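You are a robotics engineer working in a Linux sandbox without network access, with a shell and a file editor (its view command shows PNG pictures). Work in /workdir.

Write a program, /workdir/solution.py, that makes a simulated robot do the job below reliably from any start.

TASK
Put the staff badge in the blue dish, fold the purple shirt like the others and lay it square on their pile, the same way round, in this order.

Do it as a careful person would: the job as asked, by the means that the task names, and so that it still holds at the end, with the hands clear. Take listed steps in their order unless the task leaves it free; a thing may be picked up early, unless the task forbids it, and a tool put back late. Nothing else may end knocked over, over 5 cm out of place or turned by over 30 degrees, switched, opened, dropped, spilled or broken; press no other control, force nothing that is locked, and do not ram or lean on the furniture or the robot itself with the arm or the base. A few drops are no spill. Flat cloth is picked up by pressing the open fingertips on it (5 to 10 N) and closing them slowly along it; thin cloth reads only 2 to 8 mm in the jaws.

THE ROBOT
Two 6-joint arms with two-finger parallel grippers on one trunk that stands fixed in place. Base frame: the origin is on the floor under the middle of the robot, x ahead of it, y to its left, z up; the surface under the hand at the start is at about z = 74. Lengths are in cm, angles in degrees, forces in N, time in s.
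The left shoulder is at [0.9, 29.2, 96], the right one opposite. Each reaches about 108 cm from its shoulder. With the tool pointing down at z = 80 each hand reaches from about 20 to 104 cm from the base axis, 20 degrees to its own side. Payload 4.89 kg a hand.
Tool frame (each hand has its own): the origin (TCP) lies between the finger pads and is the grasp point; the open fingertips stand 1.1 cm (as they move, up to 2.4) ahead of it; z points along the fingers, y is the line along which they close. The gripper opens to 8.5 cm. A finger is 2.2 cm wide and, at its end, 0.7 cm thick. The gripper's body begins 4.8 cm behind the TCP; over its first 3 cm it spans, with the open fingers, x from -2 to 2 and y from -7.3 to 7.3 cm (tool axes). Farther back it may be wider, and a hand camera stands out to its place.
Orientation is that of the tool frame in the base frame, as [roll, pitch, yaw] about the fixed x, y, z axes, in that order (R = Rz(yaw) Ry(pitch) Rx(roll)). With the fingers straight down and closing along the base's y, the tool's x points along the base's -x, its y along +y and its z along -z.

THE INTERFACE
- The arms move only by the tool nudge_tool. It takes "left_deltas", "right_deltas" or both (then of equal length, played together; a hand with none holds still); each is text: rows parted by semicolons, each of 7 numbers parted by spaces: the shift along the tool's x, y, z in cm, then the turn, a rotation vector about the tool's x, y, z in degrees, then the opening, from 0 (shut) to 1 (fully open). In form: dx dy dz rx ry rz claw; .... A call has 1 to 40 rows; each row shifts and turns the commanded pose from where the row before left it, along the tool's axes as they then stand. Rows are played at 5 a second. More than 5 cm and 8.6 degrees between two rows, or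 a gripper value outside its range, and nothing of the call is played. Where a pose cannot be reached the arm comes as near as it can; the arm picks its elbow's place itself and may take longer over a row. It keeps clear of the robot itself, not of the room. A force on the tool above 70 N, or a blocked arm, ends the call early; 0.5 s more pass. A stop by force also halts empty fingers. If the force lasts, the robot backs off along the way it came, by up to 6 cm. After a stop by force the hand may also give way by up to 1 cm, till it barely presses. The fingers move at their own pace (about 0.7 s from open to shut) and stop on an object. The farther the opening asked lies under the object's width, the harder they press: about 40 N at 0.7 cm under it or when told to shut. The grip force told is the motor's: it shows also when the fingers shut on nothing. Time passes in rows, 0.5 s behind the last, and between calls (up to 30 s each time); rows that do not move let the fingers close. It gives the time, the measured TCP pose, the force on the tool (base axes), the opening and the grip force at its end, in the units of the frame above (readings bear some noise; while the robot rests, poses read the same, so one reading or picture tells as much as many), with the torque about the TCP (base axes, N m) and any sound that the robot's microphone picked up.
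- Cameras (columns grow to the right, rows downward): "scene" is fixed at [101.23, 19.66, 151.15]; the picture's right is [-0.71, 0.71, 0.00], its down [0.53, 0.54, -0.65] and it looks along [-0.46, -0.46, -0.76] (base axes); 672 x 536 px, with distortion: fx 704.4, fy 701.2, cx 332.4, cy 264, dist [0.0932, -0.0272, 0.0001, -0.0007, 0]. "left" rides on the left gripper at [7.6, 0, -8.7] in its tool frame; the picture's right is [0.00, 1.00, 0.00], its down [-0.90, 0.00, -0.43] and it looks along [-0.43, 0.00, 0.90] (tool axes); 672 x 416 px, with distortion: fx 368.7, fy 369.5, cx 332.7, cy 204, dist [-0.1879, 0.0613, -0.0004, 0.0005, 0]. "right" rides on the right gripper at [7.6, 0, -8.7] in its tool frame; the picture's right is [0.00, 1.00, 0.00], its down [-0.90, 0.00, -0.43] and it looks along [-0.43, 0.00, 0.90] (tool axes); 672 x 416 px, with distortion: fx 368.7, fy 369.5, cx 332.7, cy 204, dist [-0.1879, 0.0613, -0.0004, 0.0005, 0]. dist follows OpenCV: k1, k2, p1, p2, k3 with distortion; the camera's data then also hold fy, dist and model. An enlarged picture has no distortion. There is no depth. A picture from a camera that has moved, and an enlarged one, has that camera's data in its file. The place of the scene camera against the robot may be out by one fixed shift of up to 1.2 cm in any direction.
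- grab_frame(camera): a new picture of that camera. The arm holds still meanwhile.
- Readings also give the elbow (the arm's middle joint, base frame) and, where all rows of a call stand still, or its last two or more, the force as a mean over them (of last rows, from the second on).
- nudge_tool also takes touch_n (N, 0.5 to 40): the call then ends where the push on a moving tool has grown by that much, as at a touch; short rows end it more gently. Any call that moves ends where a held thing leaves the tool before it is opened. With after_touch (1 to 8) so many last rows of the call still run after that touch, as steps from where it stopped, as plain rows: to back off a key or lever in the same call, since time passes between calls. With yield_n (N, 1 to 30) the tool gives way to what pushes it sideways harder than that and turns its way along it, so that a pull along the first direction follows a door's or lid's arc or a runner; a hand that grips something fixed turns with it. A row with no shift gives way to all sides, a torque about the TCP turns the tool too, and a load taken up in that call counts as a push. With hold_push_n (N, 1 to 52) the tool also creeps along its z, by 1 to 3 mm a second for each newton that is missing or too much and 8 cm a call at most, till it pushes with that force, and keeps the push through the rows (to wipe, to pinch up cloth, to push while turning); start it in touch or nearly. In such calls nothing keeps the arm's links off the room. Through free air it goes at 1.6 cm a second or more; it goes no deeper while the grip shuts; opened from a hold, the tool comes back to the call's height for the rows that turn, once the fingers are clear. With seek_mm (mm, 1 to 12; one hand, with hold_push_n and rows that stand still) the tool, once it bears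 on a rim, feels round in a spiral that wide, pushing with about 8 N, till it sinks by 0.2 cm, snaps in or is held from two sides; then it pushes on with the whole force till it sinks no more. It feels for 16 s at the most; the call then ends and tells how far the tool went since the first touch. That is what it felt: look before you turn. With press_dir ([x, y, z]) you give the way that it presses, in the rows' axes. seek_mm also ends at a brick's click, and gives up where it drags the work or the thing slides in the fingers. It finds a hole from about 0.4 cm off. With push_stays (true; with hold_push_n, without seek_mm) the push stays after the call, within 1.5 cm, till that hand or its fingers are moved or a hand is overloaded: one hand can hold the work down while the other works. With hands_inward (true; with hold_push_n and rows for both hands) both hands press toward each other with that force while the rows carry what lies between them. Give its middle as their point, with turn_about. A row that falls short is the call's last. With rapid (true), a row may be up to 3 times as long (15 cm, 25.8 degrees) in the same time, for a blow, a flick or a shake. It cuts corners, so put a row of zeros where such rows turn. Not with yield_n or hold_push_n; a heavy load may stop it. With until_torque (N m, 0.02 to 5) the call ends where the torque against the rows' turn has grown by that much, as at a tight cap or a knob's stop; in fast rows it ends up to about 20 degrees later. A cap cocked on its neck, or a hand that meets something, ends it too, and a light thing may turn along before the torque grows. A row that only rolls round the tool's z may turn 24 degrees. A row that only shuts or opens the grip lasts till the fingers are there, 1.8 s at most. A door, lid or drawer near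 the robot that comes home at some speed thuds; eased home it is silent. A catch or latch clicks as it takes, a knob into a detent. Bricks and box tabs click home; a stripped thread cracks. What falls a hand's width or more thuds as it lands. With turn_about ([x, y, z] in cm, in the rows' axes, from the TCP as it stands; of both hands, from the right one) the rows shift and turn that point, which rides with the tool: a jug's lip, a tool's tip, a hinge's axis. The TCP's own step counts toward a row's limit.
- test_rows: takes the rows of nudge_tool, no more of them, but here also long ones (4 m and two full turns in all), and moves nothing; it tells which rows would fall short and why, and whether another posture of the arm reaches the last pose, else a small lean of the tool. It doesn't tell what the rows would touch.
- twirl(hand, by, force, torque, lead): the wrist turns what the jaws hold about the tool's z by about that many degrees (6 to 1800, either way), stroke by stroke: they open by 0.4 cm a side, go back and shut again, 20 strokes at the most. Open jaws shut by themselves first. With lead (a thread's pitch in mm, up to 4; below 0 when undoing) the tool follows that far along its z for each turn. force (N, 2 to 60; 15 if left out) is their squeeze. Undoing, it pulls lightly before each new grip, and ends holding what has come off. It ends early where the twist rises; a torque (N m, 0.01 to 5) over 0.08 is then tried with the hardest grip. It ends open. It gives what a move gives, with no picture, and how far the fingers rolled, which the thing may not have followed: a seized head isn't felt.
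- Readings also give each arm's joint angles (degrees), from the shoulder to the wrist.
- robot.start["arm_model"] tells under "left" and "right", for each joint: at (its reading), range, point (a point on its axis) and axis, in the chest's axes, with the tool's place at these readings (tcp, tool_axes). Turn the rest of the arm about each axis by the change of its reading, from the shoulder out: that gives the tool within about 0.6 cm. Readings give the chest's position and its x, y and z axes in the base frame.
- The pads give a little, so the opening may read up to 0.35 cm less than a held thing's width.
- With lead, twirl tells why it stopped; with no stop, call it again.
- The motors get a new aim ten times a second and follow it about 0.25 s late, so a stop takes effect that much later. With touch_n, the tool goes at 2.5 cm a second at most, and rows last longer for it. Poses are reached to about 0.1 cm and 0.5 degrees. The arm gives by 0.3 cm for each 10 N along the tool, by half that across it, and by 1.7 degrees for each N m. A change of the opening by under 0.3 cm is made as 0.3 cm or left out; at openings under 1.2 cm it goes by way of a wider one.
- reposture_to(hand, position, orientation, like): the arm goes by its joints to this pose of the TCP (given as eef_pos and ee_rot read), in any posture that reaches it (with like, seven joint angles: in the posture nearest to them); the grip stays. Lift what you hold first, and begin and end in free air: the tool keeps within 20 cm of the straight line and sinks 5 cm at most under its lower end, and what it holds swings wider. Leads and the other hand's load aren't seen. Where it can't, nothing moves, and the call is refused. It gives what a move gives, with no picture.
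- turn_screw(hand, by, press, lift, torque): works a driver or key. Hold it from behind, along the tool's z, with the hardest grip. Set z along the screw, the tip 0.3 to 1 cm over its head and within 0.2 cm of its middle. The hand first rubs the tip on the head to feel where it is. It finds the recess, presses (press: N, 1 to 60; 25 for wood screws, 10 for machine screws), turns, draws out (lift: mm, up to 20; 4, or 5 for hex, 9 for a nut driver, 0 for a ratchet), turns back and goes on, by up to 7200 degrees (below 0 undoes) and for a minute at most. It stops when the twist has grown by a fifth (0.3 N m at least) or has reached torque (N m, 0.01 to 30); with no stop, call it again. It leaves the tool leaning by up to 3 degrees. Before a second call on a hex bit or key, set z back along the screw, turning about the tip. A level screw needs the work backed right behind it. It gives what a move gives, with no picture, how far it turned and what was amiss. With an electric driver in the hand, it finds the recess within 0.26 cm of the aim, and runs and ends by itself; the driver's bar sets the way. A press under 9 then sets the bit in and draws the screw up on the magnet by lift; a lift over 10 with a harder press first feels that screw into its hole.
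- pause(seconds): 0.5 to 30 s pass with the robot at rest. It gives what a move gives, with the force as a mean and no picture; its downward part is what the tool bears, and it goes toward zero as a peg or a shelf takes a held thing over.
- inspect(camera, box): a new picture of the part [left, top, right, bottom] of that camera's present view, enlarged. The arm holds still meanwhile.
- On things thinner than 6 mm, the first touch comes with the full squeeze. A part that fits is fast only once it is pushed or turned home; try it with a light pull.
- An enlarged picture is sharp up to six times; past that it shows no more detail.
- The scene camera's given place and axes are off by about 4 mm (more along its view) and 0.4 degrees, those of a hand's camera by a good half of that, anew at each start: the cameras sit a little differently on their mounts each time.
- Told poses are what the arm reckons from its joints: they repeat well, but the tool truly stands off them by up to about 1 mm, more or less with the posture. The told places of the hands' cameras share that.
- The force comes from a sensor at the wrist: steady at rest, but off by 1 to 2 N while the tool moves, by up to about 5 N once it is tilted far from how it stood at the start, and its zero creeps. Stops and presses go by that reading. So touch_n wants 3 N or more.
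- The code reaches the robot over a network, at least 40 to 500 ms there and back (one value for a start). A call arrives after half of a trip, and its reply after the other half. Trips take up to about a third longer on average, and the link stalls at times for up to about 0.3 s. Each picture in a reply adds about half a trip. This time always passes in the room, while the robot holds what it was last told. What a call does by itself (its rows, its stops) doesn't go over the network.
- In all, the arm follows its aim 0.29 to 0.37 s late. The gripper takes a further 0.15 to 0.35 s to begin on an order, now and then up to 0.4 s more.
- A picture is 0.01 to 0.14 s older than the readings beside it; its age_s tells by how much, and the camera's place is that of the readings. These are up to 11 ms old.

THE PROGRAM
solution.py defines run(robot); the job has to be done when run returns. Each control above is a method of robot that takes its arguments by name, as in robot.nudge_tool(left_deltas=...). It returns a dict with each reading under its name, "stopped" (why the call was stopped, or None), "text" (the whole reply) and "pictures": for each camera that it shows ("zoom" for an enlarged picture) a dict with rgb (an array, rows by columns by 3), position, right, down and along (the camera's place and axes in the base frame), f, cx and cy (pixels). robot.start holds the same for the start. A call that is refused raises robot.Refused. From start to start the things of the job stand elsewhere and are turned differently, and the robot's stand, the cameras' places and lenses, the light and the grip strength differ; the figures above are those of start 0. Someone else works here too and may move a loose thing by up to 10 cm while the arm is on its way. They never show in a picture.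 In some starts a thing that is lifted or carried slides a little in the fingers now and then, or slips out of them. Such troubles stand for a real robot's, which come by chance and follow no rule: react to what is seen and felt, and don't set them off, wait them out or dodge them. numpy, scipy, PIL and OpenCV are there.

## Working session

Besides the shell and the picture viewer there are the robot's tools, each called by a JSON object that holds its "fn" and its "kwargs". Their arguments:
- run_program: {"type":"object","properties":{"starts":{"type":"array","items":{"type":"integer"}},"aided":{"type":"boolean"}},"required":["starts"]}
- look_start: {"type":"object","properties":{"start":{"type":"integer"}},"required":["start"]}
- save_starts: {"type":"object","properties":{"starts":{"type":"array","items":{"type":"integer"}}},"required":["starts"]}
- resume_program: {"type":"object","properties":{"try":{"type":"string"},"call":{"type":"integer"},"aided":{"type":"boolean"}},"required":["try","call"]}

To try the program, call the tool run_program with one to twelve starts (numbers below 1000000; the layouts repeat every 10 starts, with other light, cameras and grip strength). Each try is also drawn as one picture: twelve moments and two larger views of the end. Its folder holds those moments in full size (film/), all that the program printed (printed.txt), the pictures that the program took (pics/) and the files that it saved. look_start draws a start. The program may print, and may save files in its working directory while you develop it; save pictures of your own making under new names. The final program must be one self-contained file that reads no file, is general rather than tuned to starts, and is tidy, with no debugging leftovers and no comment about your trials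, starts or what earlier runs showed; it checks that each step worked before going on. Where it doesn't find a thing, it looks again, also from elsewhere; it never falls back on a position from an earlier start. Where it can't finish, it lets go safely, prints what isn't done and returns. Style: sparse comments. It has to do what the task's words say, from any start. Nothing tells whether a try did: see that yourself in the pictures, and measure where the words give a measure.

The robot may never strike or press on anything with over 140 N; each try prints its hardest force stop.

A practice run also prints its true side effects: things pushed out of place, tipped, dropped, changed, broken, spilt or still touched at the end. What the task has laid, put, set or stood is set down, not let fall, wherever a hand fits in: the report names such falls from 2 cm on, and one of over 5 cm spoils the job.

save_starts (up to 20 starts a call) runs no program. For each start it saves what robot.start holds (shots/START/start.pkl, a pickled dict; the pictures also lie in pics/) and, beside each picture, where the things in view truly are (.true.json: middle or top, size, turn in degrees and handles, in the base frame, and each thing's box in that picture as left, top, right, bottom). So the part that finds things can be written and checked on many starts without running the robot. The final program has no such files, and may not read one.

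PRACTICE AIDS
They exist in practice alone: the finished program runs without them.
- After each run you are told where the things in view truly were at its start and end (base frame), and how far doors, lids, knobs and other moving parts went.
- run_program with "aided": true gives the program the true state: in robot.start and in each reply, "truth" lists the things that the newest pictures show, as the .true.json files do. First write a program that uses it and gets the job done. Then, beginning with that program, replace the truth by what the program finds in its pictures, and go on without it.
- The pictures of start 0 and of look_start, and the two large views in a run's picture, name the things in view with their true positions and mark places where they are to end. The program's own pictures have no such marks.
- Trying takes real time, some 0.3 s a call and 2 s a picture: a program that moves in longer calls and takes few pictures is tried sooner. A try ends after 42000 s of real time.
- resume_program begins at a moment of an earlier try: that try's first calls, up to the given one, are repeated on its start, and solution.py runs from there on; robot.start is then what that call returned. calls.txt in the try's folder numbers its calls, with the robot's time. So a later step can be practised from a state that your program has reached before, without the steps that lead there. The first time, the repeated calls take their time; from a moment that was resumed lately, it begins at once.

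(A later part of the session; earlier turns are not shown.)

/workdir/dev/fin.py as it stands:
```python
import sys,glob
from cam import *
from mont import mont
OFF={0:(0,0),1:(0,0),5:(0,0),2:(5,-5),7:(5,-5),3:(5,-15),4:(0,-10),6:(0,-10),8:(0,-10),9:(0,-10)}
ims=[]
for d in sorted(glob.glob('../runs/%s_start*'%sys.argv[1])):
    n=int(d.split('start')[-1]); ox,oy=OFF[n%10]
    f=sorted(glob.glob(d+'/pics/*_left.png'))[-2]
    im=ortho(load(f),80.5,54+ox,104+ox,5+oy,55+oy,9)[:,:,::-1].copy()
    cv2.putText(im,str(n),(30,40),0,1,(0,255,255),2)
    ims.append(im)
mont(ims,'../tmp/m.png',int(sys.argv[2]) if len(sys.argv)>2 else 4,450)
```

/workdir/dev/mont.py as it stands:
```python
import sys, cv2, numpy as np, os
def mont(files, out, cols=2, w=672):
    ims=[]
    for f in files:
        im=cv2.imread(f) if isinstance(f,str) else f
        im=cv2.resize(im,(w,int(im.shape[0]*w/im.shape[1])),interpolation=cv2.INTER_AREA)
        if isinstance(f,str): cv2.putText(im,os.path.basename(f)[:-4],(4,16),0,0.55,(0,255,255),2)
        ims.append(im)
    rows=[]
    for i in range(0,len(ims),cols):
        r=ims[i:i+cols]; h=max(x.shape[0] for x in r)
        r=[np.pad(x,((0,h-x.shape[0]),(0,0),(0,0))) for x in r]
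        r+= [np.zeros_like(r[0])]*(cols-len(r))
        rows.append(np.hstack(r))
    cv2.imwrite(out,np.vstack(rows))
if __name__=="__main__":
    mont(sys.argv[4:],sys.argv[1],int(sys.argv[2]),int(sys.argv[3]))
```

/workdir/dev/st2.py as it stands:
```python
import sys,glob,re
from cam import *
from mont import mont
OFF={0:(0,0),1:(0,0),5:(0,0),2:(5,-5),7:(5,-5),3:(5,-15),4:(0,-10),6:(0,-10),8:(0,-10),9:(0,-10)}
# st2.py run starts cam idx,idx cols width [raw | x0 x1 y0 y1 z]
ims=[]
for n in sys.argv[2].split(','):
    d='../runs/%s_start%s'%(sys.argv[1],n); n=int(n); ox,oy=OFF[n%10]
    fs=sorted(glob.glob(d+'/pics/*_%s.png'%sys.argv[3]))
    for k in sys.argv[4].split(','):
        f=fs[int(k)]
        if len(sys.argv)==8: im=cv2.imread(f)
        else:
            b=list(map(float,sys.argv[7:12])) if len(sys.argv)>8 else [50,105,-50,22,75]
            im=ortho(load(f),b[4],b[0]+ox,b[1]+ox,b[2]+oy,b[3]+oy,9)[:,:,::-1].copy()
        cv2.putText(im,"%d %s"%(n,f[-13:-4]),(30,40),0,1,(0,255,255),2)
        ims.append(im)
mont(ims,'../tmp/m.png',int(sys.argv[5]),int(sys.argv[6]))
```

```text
4.8)
    true own ((59.7 0.7 71.9) (63.6 -41.5 70.8) (73.0 -42.1 74.1) (75.0 6.4 74.1)) neck (61.3 -17.1 68.2) top 77.1
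#84 t175 r6509 side hang || l (70.1 -7.4 127.2) w0.43 F(3.2 -1.1 -0.9) | r (81.9 -28.2 133.7) w0.36 F(0.7 2.1 -2.1)
#88 t185 r7072 side laid || l (60.1 -13.3 78.0) w0.43 F(2.8 -0.1 -0.3) | r (66.5 -37.2 79.2) w0.36 F(-0.3 0.6 -0.3)
#91 t191 r7320 laid -15.4 (0.5 -0.1 -0.5 -0.7 -0.8 -0.9 0.3) (32.9 33.4 34.2 35.7 35.0 32.7 20.6) || l (58.4 31.5 106.1) w8.52 F(0.6 1.0 -0.4) | r (80.7 -8.3 108.2) w8.52 F(0.0 0.3 -0.7)
    true own ((63.7 -12.9 57.7) (73.1 -2.2 74.1) (70.1 -14.0 74.1) (72.6 -19.3 76.0)) neck (67.3 -0.4 74.2) top 77.9
#92 t191 r7322 cross (-15.2 -15.5 -14.9 -14.6 -14.3 -14.1) || l (58.4 31.5 106.1) w8.52 F(0.6 1.0 -0.4) | r (80.7 -8.3 108.2) w8.52 F(0.0 0.3 -0.7)
#95 t202 r7683 pressed || l (82.1 -0.1 74.4) w5.21 F(1.3 0.1 4.7) | r (93.6 -22.7 74.6) w5.33 F(-1.6 0.5 10.3)
#98 t206 r8265 crease {right:4.2, left:4.2} || l (80.0 -1.3 74.6) w0.77 F(4.0 1.0 11.1) | r (91.6 -23.8 74.7) w0.77 F(2.9 2.9 13.8)
    SLOW #99 421 s
#101 t212 r9153 pressed || l (81.6 -0.4 74.5) w6.60 F(0.4 1.3 6.7) | r (91.6 -23.8 74.7) w0.77 F(2.4 3.0 13.8)
#104 t217 r9657 crease {right:4.2, left:5.5} || l (78.9 -2.1 74.6) w0.77 F(2.5 1.5 15.3) | r (91.5 -23.8 74.7) w0.77 F(2.2 2.2 13.7)
    SHORT #105 left (77.4 -2.9 83.0) (77.2 -2.9 82.0)
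    SHORT #105 right (89.8 -24.7 83.1) (89.8 -24.9 82.1)
#105 t218 r9796 raised || l (77.0 -3.1 79.6) w0.67 F(0.5 0.6 -0.8) | r (89.7 -25.0 79.7) w0.72 F(-0.2 0.6 -1.1)
    true own ((64.2 -12.8 56.9) (72.2 -2.5 74.2) (69.2 -14.3 74.1) (71.2 -19.8 76.1)) neck (66.6 -0.5 74.5) top 83.8
#109 t223 r10218 lifted || l (68.8 -8.4 109.9) w0.67 F(1.1 0.2 -1.4) | r (77.3 -31.5 110.6) w0.72 F(-0.3 -0.5 -1.6)
#114 t233 r10805 swung || l (95.1 20.1 123.4) w0.67 F(0.3 -0.2 -0.4) | r (70.3 19.2 124.2) w0.67 F(2.6 0.2 -2.7)
#121 t247 r11475 draped || l (93.6 14.8 79.2) w0.67 F(0.7 1.6 2.6) | r (69.1 13.3 79.2) w0.67 F(1.7 0.9 -1.9)
#126 t256 r11589 top ((83.4 24.4) 35.0 28.7 1.2 0.9) ((83.3 24.5) 35.0 27.8 0.9 0.9) ((83.7 23.8) 35.1 27.3 1.8 0.9) (79.5 23.6) (79.8 24.0) || l (76.4 23.7 115.7) w8.52 F(1.0 0.0 0.0) | r (62.9 -29.6 104.0) w8.52 F(-0.1 0.7 -0.8)
    true own ((98.5 29.5 78.1) (96.8 22.6 78.1) (89.3 31.4 78.9) (88.0 21.4 78.0)) neck (100.4 24.6 78.1) top 82.1
    final {'centre': [82.7, 24.7, 79.0], 'top_z': 82.1}
#131 t268 r11611 end || l (54.7 25.4 87.1) w8.52 F(1.6 0.1 2.1) | r (58.0 -25.0 103.9) w8.52 F(0.1 0.3 -0.6)

start 88: the program ran to its end; ended at 231 s after 120 calls; force stops 0; side effects: none; picture: runs/023_start88/film.png
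truly, at the start (base frame, cm): staff badge middle [68.3, -11.7, 74.8], turned -20.0 degrees; dish top [80.0, -58.9, 74.4], turned -119.0 degrees; purple work shirt middle [84.8, -29.8, 77.7], its own corners (two of the hem, then the upper outer ends) [[75.0, -33.8, 74.2], [84.3, -26.5, 74.3], [75.7, -18.5, 74.1], [80.0, -35.5, 74.1]], the middle of its top edge [95.5, -19.6, 74.2], 14% lying open
truly, at the end (base frame, cm): staff badge middle [80.1, -59.0, 75.2], turned -120.0 degrees; dish top [80.0, -58.9, 74.4], turned -119.0 degrees; purple work shirt middle [76.9, 20.2, 79.7], its own corners (two of the hem, then the upper outer ends) [[88.8, 18.6, 78.1], [90.9, 20.2, 78.5], [83.6, 28.7, 79.4], [81.1, 21.7, 78.0]], the middle of its top edge [95.1, 18.3, 78.1], 25% lying open; folded purple shirt middle [79.7, 18.9, 76.9], turned -89.0 degrees; folded purple shirt middle [81.5, 18.2, 74.9], turned -91.0 degrees
.40 F(0.0 -1.1 12.2)
    true own ((55.9 -3.3 72.4) (57.3 -46.2 71.0) (71.3 -42.8 74.1) (70.3 -0.7 74.1)) neck (55.2 -23.6 65.9) top 79.0
#74 t146 r5952 side hang || l (65.0 -12.6 128.7) w0.40 F(-0.2 -5.3 -2.9) | r (76.8 -33.1 131.3) w0.36 F(-0.2 0.5 -1.0)
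#78 t155 r6549 side laid || l (53.7 -19.1 78.2) w0.40 F(0.8 -5.1 -2.4) | r (63.3 -40.8 78.6) w0.36 F(0.6 0.2 0.3)
#81 t162 r6744 laid -14.3 (-0.5 -1.5 -2.4 -2.6 -2.4 -1.9 -1.0) (32.5 33.6 35.3 35.3 34.7 34.0 21.3) || l (53.4 26.4 106.0) w8.53 F(0.2 0.1 0.0) | r (77.0 -13.3 107.8) w8.53 F(-0.1 -0.1 0.2)
    true own ((58.1 -19.4 57.9) (67.0 -4.9 74.2) (65.6 -20.4 74.1) (67.3 -18.0 76.2)) neck (64.1 -3.1 74.2) top 78.1
#82 t162 r6746 cross (-14.4 -14.3 -14.2 -13.6 -13.4 -13.4) || l (53.4 26.4 106.0) w8.53 F(0.2 0.1 0.0) | r (77.0 -13.3 107.8) w8.53 F(-0.1 -0.1 0.2)
#85 t171 r7043 pressed || l (77.7 -3.5 74.3) w5.28 F(-0.2 0.8 4.1) | r (88.9 -26.2 74.5) w5.28 F(-0.7 0.2 7.4)
#88 t176 r7497 crease {right:4.2, left:4.2} || l (75.5 -4.9 74.4) w0.40 F(2.2 1.0 8.0) | r (86.7 -27.5 74.6) w0.76 F(3.4 1.5 13.8)
    SLOW #91 562 s
#91 t181 r8415 pressed || l (77.2 -3.7 74.4) w6.64 F(-0.8 0.1 4.6) | r (86.7 -27.5 74.6) w0.76 F(2.7 1.5 13.8)
    SLOW #92 333 s
    SLOW #93 405 s
#94 t186 r9323 crease {right:4.2, left:5.5} || l (74.5 -5.3 74.5) w0.48 F(3.6 1.8 15.5) | r (86.7 -27.5 74.6) w0.76 F(2.8 0.8 13.8)
    SHORT #95 left (73.1 -6.2 82.8) (72.9 -6.3 81.9)
#95 t187 r9453 raised || l (72.6 -6.4 79.6) w0.48 F(0.1 0.2 -0.9) | r (84.9 -28.6 79.8) w0.72 F(-0.1 0.7 -0.5)
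    true own ((58.4 -19.9 57.3) (66.3 -5.6 74.2) (64.8 -20.9 74.1) (66.6 -18.7 76.4)) neck (63.3 -3.3 75.3) top 83.0
#99 t192 r9883 lifted || l (64.2 -11.7 109.7) w0.48 F(0.1 -0.2 -1.5) | r (72.8 -35.1 110.6) w0.68 F(-0.3 0.3 -0.8)
#103 t199 r10366 swung || l (90.4 14.7 123.5) w0.48 F(1.1 -2.6 -1.2) | r (65.6 14.0 124.3) w0.64 F(0.3 0.8 -0.5)
#110 t211 r11001 draped || l (88.9 9.7 79.4) w0.48 F(-0.6 0.5 0.6) | r (64.1 8.2 79.5) w0.60 F(-0.3 2.7 1.1)
#115 t219 r11155 top ((77.7 18.3) 35.4 27.1 2.8 0.9) ((77.7 18.6) 35.7 25.8 1.4 0.9) ((78.8 18.7) 34.8 27.2 1.6 0.9) (73.8 17.0) (74.8 18.1) || l (71.4 18.8 115.4) w8.53 F(0.0 -0.3 -0.6) | r (58.1 -34.6 103.9) w8.53 F(0.3 0.7 -0.4)
    true own ((88.8 18.6 78.1) (90.9 20.2 78.5) (83.6 28.7 79.4) (81.1 21.7 78.0)) neck (95.1 18.3 78.1) top 82.5
    final {'centre': [76.9, 20.2, 79.7], 'top_z': 82.5}
#120 t230 r11194 end || l (49.7 20.3 87.4) w8.53 F(0.1 -4.5 -0.7) | r (58.0 -25.0 103.9) w8.53 F(0.1 0.3 -0.3)

start 89: the program ran to its end; ended at 224 s after 116 calls; force stops 0; side effects: none; picture: runs/023_start89/film.png
truly, at the start (base frame, cm): staff badge middle [71.5, -3.0, 74.8], turned 7.0 degrees; dish top [85.1, -52.9, 74.4], turned -81.0 degrees; purple work shirt middle [84.8, -29.8, 77.7], its own corners (two of the hem, then the upper outer ends) [[75.0, -33.8, 74.2], [84.3, -26.5, 74.3], [75.7, -18.5, 74.1], [80.0, -35.5, 74.1]], the middle of its top edge [95.5, -19.6, 74.2], 14% lying open; folded purple shirt middle [79.7, 18.9, 76.9], turned -89.0 degrees; folded purple shirt middle [81.5, 18.2, 74.9], turned -91.0 degrees
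truly, at the end (base frame, cm): staff badge middle [85.0, -53.2, 75.2], turned -81.0 degrees; dish top [85.1, -52.9, 74.4], turned -81.0 degrees; purple work shirt middle [77.6, 19.3, 79.2], its own corners (two of the hem, then the upper outer ends) [[90.2, 22.5, 78.6], [90.2, 19.0, 78.3], [85.2, 26.7, 78.9], [83.3, 14.5, 78.0]], the middle of its top edge [97.0, 18.0, 78.1], 28% lying open; folded purple shirt middle [79.7, 18.9, 76.9], turned -89.0 degrees; folded purple shirt middle [81.5, 18.2, 74.9], turned -91.0 degrees
l (59.4 -2.4 74.4) w0.49 F(2.4 0.1 -1.1) | r (83.6 -0.6 77.1) w4.05 F(0.4 -0.6 -0.1)
#69 t140 r4878 pressed || l (59.4 -2.4 74.5) w0.49 F(2.1 0.1 -1.0) | r (83.6 -0.6 74.3) w4.08 F(-1.5 -0.8 6.3)
#70 t142 r5047 corner || l (59.4 -2.4 74.5) w0.49 F(2.1 0.4 -1.2) | r (83.7 -0.7 74.4) w0.41 F(0.0 -1.7 7.6)
    true own ((57.4 -0.2 75.2) (58.6 -45.1 74.7) (69.2 -44.7 74.1) (58.8 1.7 75.6)) neck (56.9 -22.8 64.8) top 77.9
#76 t151 r5728 side hang || l (64.9 -13.1 132.2) w0.49 F(0.2 -2.6 -2.1) | r (77.0 -33.9 133.3) w0.35 F(0.6 -0.2 -0.3)
#80 t160 r6347 side laid || l (50.9 -21.2 78.5) w0.49 F(0.1 -2.0 -1.0) | r (62.0 -42.5 78.7) w0.35 F(0.4 0.1 0.4)
#83 t166 r6580 laid -16.7 (1.8 0.4 -0.9 -1.6 -1.8 -2.1 -2.0) (34.7 35.6 37.9 37.5 37.3 34.9 22.8) || l (53.7 25.9 106.2) w8.53 F(0.2 0.1 0.0) | r (77.2 -14.1 107.9) w8.53 F(0.4 -0.5 0.0)
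    true own ((58.8 -20.2 59.3) (66.8 -9.5 74.2) (66.4 -21.1 74.1) (57.3 -30.5 53.5)) neck (64.3 -3.3 74.2) top 77.6
#84 t166 r6581 cross (-16.8 -16.7 -16.2 -15.8 -15.3 -14.8) || l (53.7 25.9 106.2) w8.53 F(0.2 0.1 0.0) | r (77.2 -14.1 107.9) w8.53 F(0.4 -0.5 0.0)
#87 t176 r6809 pressed || l (78.2 -6.6 74.6) w6.59 F(-0.4 1.7 6.1) | r (88.2 -30.0 74.5) w5.24 F(-0.7 -0.7 5.2)
#90 t181 r7270 crease {right:4.2, left:5.5} || l (75.4 -8.4 74.8) w1.05 F(-0.2 -0.4 17.8) | r (86.0 -31.3 74.7) w0.84 F(2.7 1.9 11.6)
    SHORT #91 left (74.0 -9.2 83.2) (73.8 -9.2 82.1)
#91 t182 r7370 raised || l (73.5 -9.4 79.8) w0.89 F(0.3 -0.7 -0.6) | r (84.2 -32.3 80.0) w0.73 F(-0.2 0.6 -0.3)
    true own ((59.1 -19.9 58.6) (66.5 -9.8 74.2) (65.7 -21.3 74.1) (57.4 -30.0 52.4)) neck (64.1 -3.4 74.3) top 82.9
#95 t186 r7693 lifted || l (64.4 -15.3 109.9) w0.89 F(0.2 -0.1 -1.0) | r (72.8 -38.4 110.8) w0.73 F(-0.3 -0.1 -0.8)
    SLOW #98 337 s
#99 t193 r8692 swung || l (89.7 13.8 123.3) w0.84 F(0.4 -0.8 -1.1) | r (65.2 13.5 124.3) w0.73 F(0.2 -0.2 0.8)
#106 t205 r9877 draped || l (88.2 9.2 79.4) w0.89 F(0.4 3.8 3.4) | r (63.6 8.0 79.4) w0.73 F(-0.2 0.5 2.3)
#111 t212 r10169 top ((78.4 18.5) 37.2 27.7 0.0 0.9) ((78.4 18.4) 37.3 27.0 -0.3 0.9) ((78.6 18.2) 35.2 27.0 0.9 0.9) (74.8 16.2) (74.5 17.2) || l (71.2 18.3 115.6) w8.48 F(-0.5 0.1 -0.2) | r (58.0 -33.2 104.1) w8.53 F(0.2 -0.2 -0.5)
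    true own ((90.2 22.5 78.6) (90.2 19.0 78.3) (85.2 26.7 78.9) (83.3 14.5 78.0)) neck (97.0 18.0 78.1) top 81.7
    final {'centre': [77.6, 19.3, 79.2], 'top_z': 81.7}
#116 t224 r10197 end || l (49.5 19.7 87.3) w8.48 F(1.9 1.2 -0.6) | r (58.0 -25.1 103.8) w8.53 F(-0.2 0.0 0.0)

start 93: the program ran to its end; ended at 226 s after 116 calls; force stops 0; side effects: none; picture: runs/023_start93/film.png
truly, at the start (base frame, cm): staff badge middle [76.8, -11.8, 74.8], turned -6.0 degrees; dish top [90.5, -54.2, 74.4], turned -88.0 degrees; purple work shirt middle [89.8, -34.8, 77.7], its own corners (two of the hem, then the upper outer ends) [[80.0, -38.8, 74.2], [89.3, -31.5, 74.3], [80.7, -23.5, 74.1], [85.0, -40.5, 74.1]], the middle of its top edge [100.5, -24.6, 74.2], 14% lying open; folded purple shirt middle [84.7, 13.9, 76.9], turned -89.0 degrees
truly, at the end (base frame, cm): staff badge middle [90.4, -54.5, 75.2], turned -88.0 degrees; dish top [90.5, -54.2, 74.4], turned -88.0 degrees; purple work shirt middle [84.0, 14.6, 79.2], its own corners (two of the hem, then the upper outer ends) [[97.0, 16.4, 79.0], [95.5, 11.5, 78.6], [90.9, 21.8, 78.8], [91.0, 13.4, 78.0]], the middle of its top edge [103.6, 14.5, 78.2], 28% lying open; folded purple shirt middle [84.7, 13.9, 76.9], turned -89.0 degrees; folded purple shirt middle [86.5, 13.2, 74.9], turned -91.0 degrees; yellow tray middle [88.5, 40.5, 75.7], turned -90.0 degrees
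 r (88.9 -4.7 77.0) w4.03 F(-0.3 0.0 0.0)
#68 t138 r5226 pressed || l (64.4 -6.2 74.4) w0.53 F(-1.0 -0.6 3.1) | r (89.0 -4.6 74.5) w4.10 F(-1.1 0.8 8.6)
#69 t139 r5392 corner || l (64.4 -6.2 74.4) w0.53 F(-1.0 -0.8 3.2) | r (89.0 -4.7 74.5) w0.42 F(-1.6 -1.9 9.3)
    true own ((59.6 -3.8 75.1) (63.2 -49.4 73.4) (71.3 -48.6 74.1) (62.3 -2.4 75.6)) neck (62.6 -25.4 64.6) top 78.1
#75 t148 r6061 side hang || l (70.0 -17.3 131.8) w0.49 F(-2.5 -1.7 -1.0) | r (82.2 -38.4 132.4) w0.34 F(-0.8 0.5 -0.7)
#79 t158 r6711 side laid || l (56.1 -25.4 78.4) w0.49 F(-2.2 -1.2 0.3) | r (67.6 -46.7 78.5) w0.34 F(0.3 0.0 -0.5)
#82 t166 r6931 laid -13.9 (1.4 0.1 -0.7 -0.8 -0.7 -0.9 -0.8) (35.6 36.5 36.6 36.4 36.0 30.5 16.0) || l (58.3 21.8 106.0) w8.51 F(-0.5 -0.5 0.2) | r (82.3 -18.3 107.7) w8.51 F(0.6 -0.1 -0.1)
    true own ((64.5 -23.3 56.5) (72.1 -12.7 74.2) (69.3 -22.6 74.1) (62.6 -33.0 50.3)) neck (68.4 -10.2 75.9) top 78.4
#83 t166 r6933 cross (-14.0 -13.8 -13.0 -12.6 -12.1 -11.9) || l (58.3 21.8 106.0) w8.51 F(-0.5 -0.5 0.2) | r (82.3 -18.3 107.7) w8.51 F(0.6 -0.1 -0.1)
#86 t175 r7208 pressed || l (81.5 -8.9 74.4) w5.36 F(-0.1 0.0 5.8) | r (92.3 -31.8 74.6) w5.28 F(0.0 -0.2 8.7)
#89 t180 r7644 crease {right:4.2, left:4.2} || l (79.4 -10.2 74.7) w0.76 F(3.0 1.7 11.4) | r (90.1 -33.1 74.8) w0.72 F(3.0 1.0 16.7)
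    SHORT #90 right (88.7 -33.9 83.2) (88.4 -34.0 82.3)
#90 t181 r7748 raised || l (77.4 -11.2 79.9) w0.76 F(-0.3 0.0 -0.8) | r (88.1 -34.1 79.9) w0.68 F(-0.3 -0.1 -0.8)
    true own ((64.9 -23.1 55.8) (71.5 -12.6 74.2) (68.6 -22.8 74.1) (63.1 -32.5 49.3)) neck (68.0 -10.2 75.8) top 83.1
#94 t185 r8289 lifted || l (68.4 -17.0 110.7) w0.72 F(-0.9 0.2 -1.4) | r (76.9 -40.2 110.7) w0.68 F(0.3 0.1 -0.7)
#99 t194 r9207 swung || l (95.2 10.1 124.0) w0.72 F(-2.7 -0.4 -0.8) | r (70.6 9.7 124.0) w0.65 F(2.6 -0.5 -1.2)
#106 t206 r10297 draped || l (93.9 4.2 79.3) w0.84 F(-0.1 4.1 5.4) | r (69.0 3.7 79.1) w0.65 F(2.3 0.2 -0.1)
#111 t214 r10476 top ((85.4 14.4) 37.8 27.8 0.0 0.9) ((85.4 14.5) 37.8 27.3 0.4 0.9) ((83.8 14.0) 34.9 27.4 1.1 0.9) (82.1 13.8) (79.9 12.8) || l (74.9 14.1 115.7) w8.51 F(0.3 -0.4 -0.2) | r (63.0 -36.8 104.0) w8.51 F(0.6 -0.3 -0.1)
CHECK it does not lie square on the pile
    true own ((97.0 16.4 79.0) (95.5 11.5 78.6) (90.9 21.8 78.8) (91.0 13.4 78.0)) neck (103.6 14.5 78.2) top 81.4
    final {'centre': [84.0, 14.6, 79.2], 'top_z': 81.4}
#116 t226 r10511 end || l (54.7 15.7 87.0) w8.51 F(-1.8 -0.9 1.1) | r (57.9 -25.0 104.0) w8.51 F(-0.1 0.1 -0.8)

start 96: the program ran to its end; ended at 289 s after 132 calls; force stops 0; side effects: none; picture: runs/023_start96/film.png
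truly, at the start (base frame, cm): staff badge middle [75.8, -9.6, 74.8], turned -33.0 degrees; dish top [77.6, -58.3, 74.4], turned -86.0 degrees; purple work shirt middle [84.8, -29.8, 77.7], its own corners (two of the hem, then the upper outer ends) [[75.0, -33.8, 74.2], [84.3, -26.5, 74.3], [75.7, -18.5, 74.1], [80.0, -35.5, 74.1]], the middle of its top edge [95.5, -19.6, 74.2], 14% lying open; folded purple shirt middle [79.7, 18.9, 76.9], turned -89.0 degrees; folded purple shirt middle [81.5, 18.2, 74.9], turned -91.0 degrees
truly, at the end (base frame, cm): staff badge middle [77.8, -58.4, 75.2], turned -86.0 degrees; dish top [77.6, -58.3, 74.4], turned -86.0 degrees; purple work shirt middle [79.0, 19.6, 79.2], its own corners (two of the hem, then the upper outer ends) [[92.8, 22.7, 78.1], [93.2, 17.2, 78.1], [85.4, 27.7, 79.2], [85.1, 17.0, 78.0]], the middle of its top edge [97.4, 18.3, 78.2], 27% lying open; folded purple shirt middle [79.7, 18.9, 76.9], turned -89.0 degrees; folded purple shirt middle [81.5, 18.2, 74.9], turned -91.0 degrees; yellow tray middle [83.5, 45.5, 75.7], turned -90.0 degrees
.2 2.5) | r (84.3 -3.3 74.4) w0.59 F(-0.6 -2.2 6.9)
    true own ((54.7 -1.8 73.1) (58.0 -46.9 72.4) (68.9 -43.1 74.1) (69.5 -2.3 75.5)) neck (56.5 -23.7 67.1) top 78.2
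#85 t186 r6640 side hang || l (65.2 -12.5 127.2) w0.51 F(-2.0 -1.1 0.4) | r (77.4 -33.8 131.9) w0.51 F(1.3 0.1 -0.9)
#89 t196 r7254 side laid || l (55.2 -18.3 78.1) w0.55 F(-1.7 -0.6 0.0) | r (63.3 -41.9 78.9) w0.47 F(0.5 0.0 0.1)
#92 t204 r7505 laid -15.5 (1.5 0.3 -0.4 -0.7 -1.0 -1.1 -1.0) (34.4 35.2 37.6 37.1 36.8 31.9 19.8) || l (53.4 26.3 106.2) w8.50 F(0.0 0.1 -0.1) | r (77.3 -13.9 108.0) w8.50 F(0.7 -0.4 0.1)
    true own ((58.4 -18.7 57.5) (66.8 -6.6 74.1) (65.3 -19.2 74.1) (66.8 -18.9 76.9)) neck (62.9 -2.9 74.2) top 77.8
#93 t204 r7508 cross (-15.5 -15.5 -14.6 -14.0 -13.6 -13.3) || l (53.4 26.3 106.2) w8.50 F(0.0 0.1 -0.1) | r (77.3 -13.9 108.0) w8.50 F(0.7 -0.4 0.1)
#96 t215 r7784 pressed || l (77.5 -5.6 74.5) w5.34 F(0.2 -0.2 3.3) | r (88.0 -28.6 74.4) w5.26 F(-1.3 -0.5 7.6)
    SLOW #98 468 s
#99 t220 r8672 crease {right:4.2, left:4.3} || l (75.3 -7.0 74.7) w0.86 F(1.7 -0.8 11.8) | r (85.8 -30.0 74.6) w0.90 F(-1.2 0.1 10.8)
#103 t229 r9305 pressed || l (77.0 -5.8 74.5) w6.75 F(-1.0 0.4 4.5) | r (87.5 -29.0 74.5) w6.59 F(-0.6 -0.5 4.9)
#106 t233 r9751 crease {right:5.5, left:5.6} || l (74.3 -7.6 74.7) w0.86 F(3.3 1.7 17.1) | r (84.8 -30.6 74.5) w0.82 F(2.6 2.2 13.0)
    SHORT #107 left (72.9 -8.4 83.0) (72.6 -8.4 82.1)
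#107 t235 r9958 raised || l (72.3 -8.5 79.8) w0.70 F(0.6 -0.5 -0.3) | r (82.9 -31.6 79.8) w0.70 F(-0.5 0.1 -0.6)
    true own ((60.0 -17.8 56.1) (65.9 -6.9 74.2) (64.0 -19.6 74.1) (64.3 -19.7 77.1)) neck (62.3 -3.0 74.5) top 83.2
#111 t242 r10424 lifted || l (63.2 -14.5 109.6) w0.70 F(-0.2 -0.3 -1.3) | r (71.6 -37.7 109.7) w0.70 F(0.1 0.2 -0.2)
#116 t252 r10943 swung || l (90.3 14.8 123.6) w0.70 F(-2.5 0.2 -0.9) | r (65.6 14.4 123.7) w0.70 F(3.4 0.1 -0.8)
#122 t266 r11469 draped || l (88.6 9.5 79.4) w0.70 F(0.1 0.4 0.5) | r (64.1 9.1 79.4) w0.70 F(4.8 1.6 -0.2)
#127 t276 r11609 top ((80.3 19.2) 37.0 28.0 0.0 0.9) ((80.3 19.2) 37.2 27.5 0.7 0.9) ((79.0 18.7) 35.2 27.4 0.9 0.9) (76.3 18.1) (75.2 18.0) || l (71.7 18.6 115.6) w8.50 F(0.0 -0.1 -0.3) | r (58.0 -34.6 104.2) w8.46 F(0.5 0.3 -0.2)
    true own ((92.8 22.7 78.1) (93.2 17.2 78.1) (85.4 27.7 79.2) (85.1 17.0 78.0)) neck (97.4 18.3 78.2) top 81.8
    final {'centre': [79.0, 19.6, 79.2], 'top_z': 81.8}
#132 t288 r11632 end || l (50.0 20.4 87.4) w8.50 F(-2.4 -0.1 1.4) | r (58.0 -25.0 103.9) w8.46 F(0.1 -0.4 0.2)
```

```bash
cd /workdir/dev; tail -8 ../runs/023_start81/printed.txt | cut -c1-200; python3 fin.py 023 4; cp ../tmp/m.png ../tmp/m1.png; python3 st2.py 023 80,82,83,84,85,86,87,88,89,93,96 left -1 3 600 raw; cp ../tmp/m.png ../tmp/m2.png; python3 st2.py 023 80,82,83,84,85,86,87,88,89,93,96 right -2 4 450 50 102 -38 18 76
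```

```text
#75 t150 r5776 side hang || l (65.0 -2.7 131.3) w0.44 F(0.7 1.7 -2.4) | r (77.2 -23.7 132.9) w0.24 F(0.6 1.5 -0.5)
#79 t159 r6352 side laid || l (51.7 -10.3 78.5) w0.44 F(2.0 2.1 -1.3) | r (62.4 -32.3 78.7) w0.24 F(0.6 0.4 -0.4)
#82 t165 r6559 laid -12.5 (-0.2 -0.8 -1.1 -1.1 -1.0 -1.0 -0.9) (33.9 35.6 36.4 36.0 35.6 29.6 17.4) || l (53.5 36.4 106.0) w8.52 F(0.0 0.2 0.2) | r (77.3 -3.7 107.9) w8.52 F(0.1 0.1 -0.2)
    true own ((59.0 -9.8 58.1) (67.1 4.8 74.1) (65.4 -4.5 74.1) (56.5 -20.7 55.4)) neck (63.2 8.8 74.3) top 77.9
#83 t165 r6561 cross (-12.6 -12.5 -12.3 -12.0 -12.1 -12.3) || l (53.5 36.4 106.0) w8.52 F(0.0 0.2 0.2) | r (77.3 -3.7 107.9) w8.52 F(0.1 0.1 -0.2)
#86 t176 r6822 pressed || l (75.9 7.1 74.4) w5.20 F(-0.9 0.7 5.5) | r (88.0 -15.1 74.6) w5.24 F(-0.6 0.0 7.2)
#89 t180 r7226 crease {right:4.2, left:4.2} || l (73.7 5.7 74.7) w0.83 F(2.9 -0.3 13.5) | r (85.7 -16.4 74.8) w0.80 F(0.9 0.5 13.3)
#92 t187 r7750 pressed || l (75.3 6.7 74.5) w6.60 F(-1.2 1.4 5.5) | r (85.7 -16.4 74.8) w0.80 F(0.9 0.0 13.4)
```

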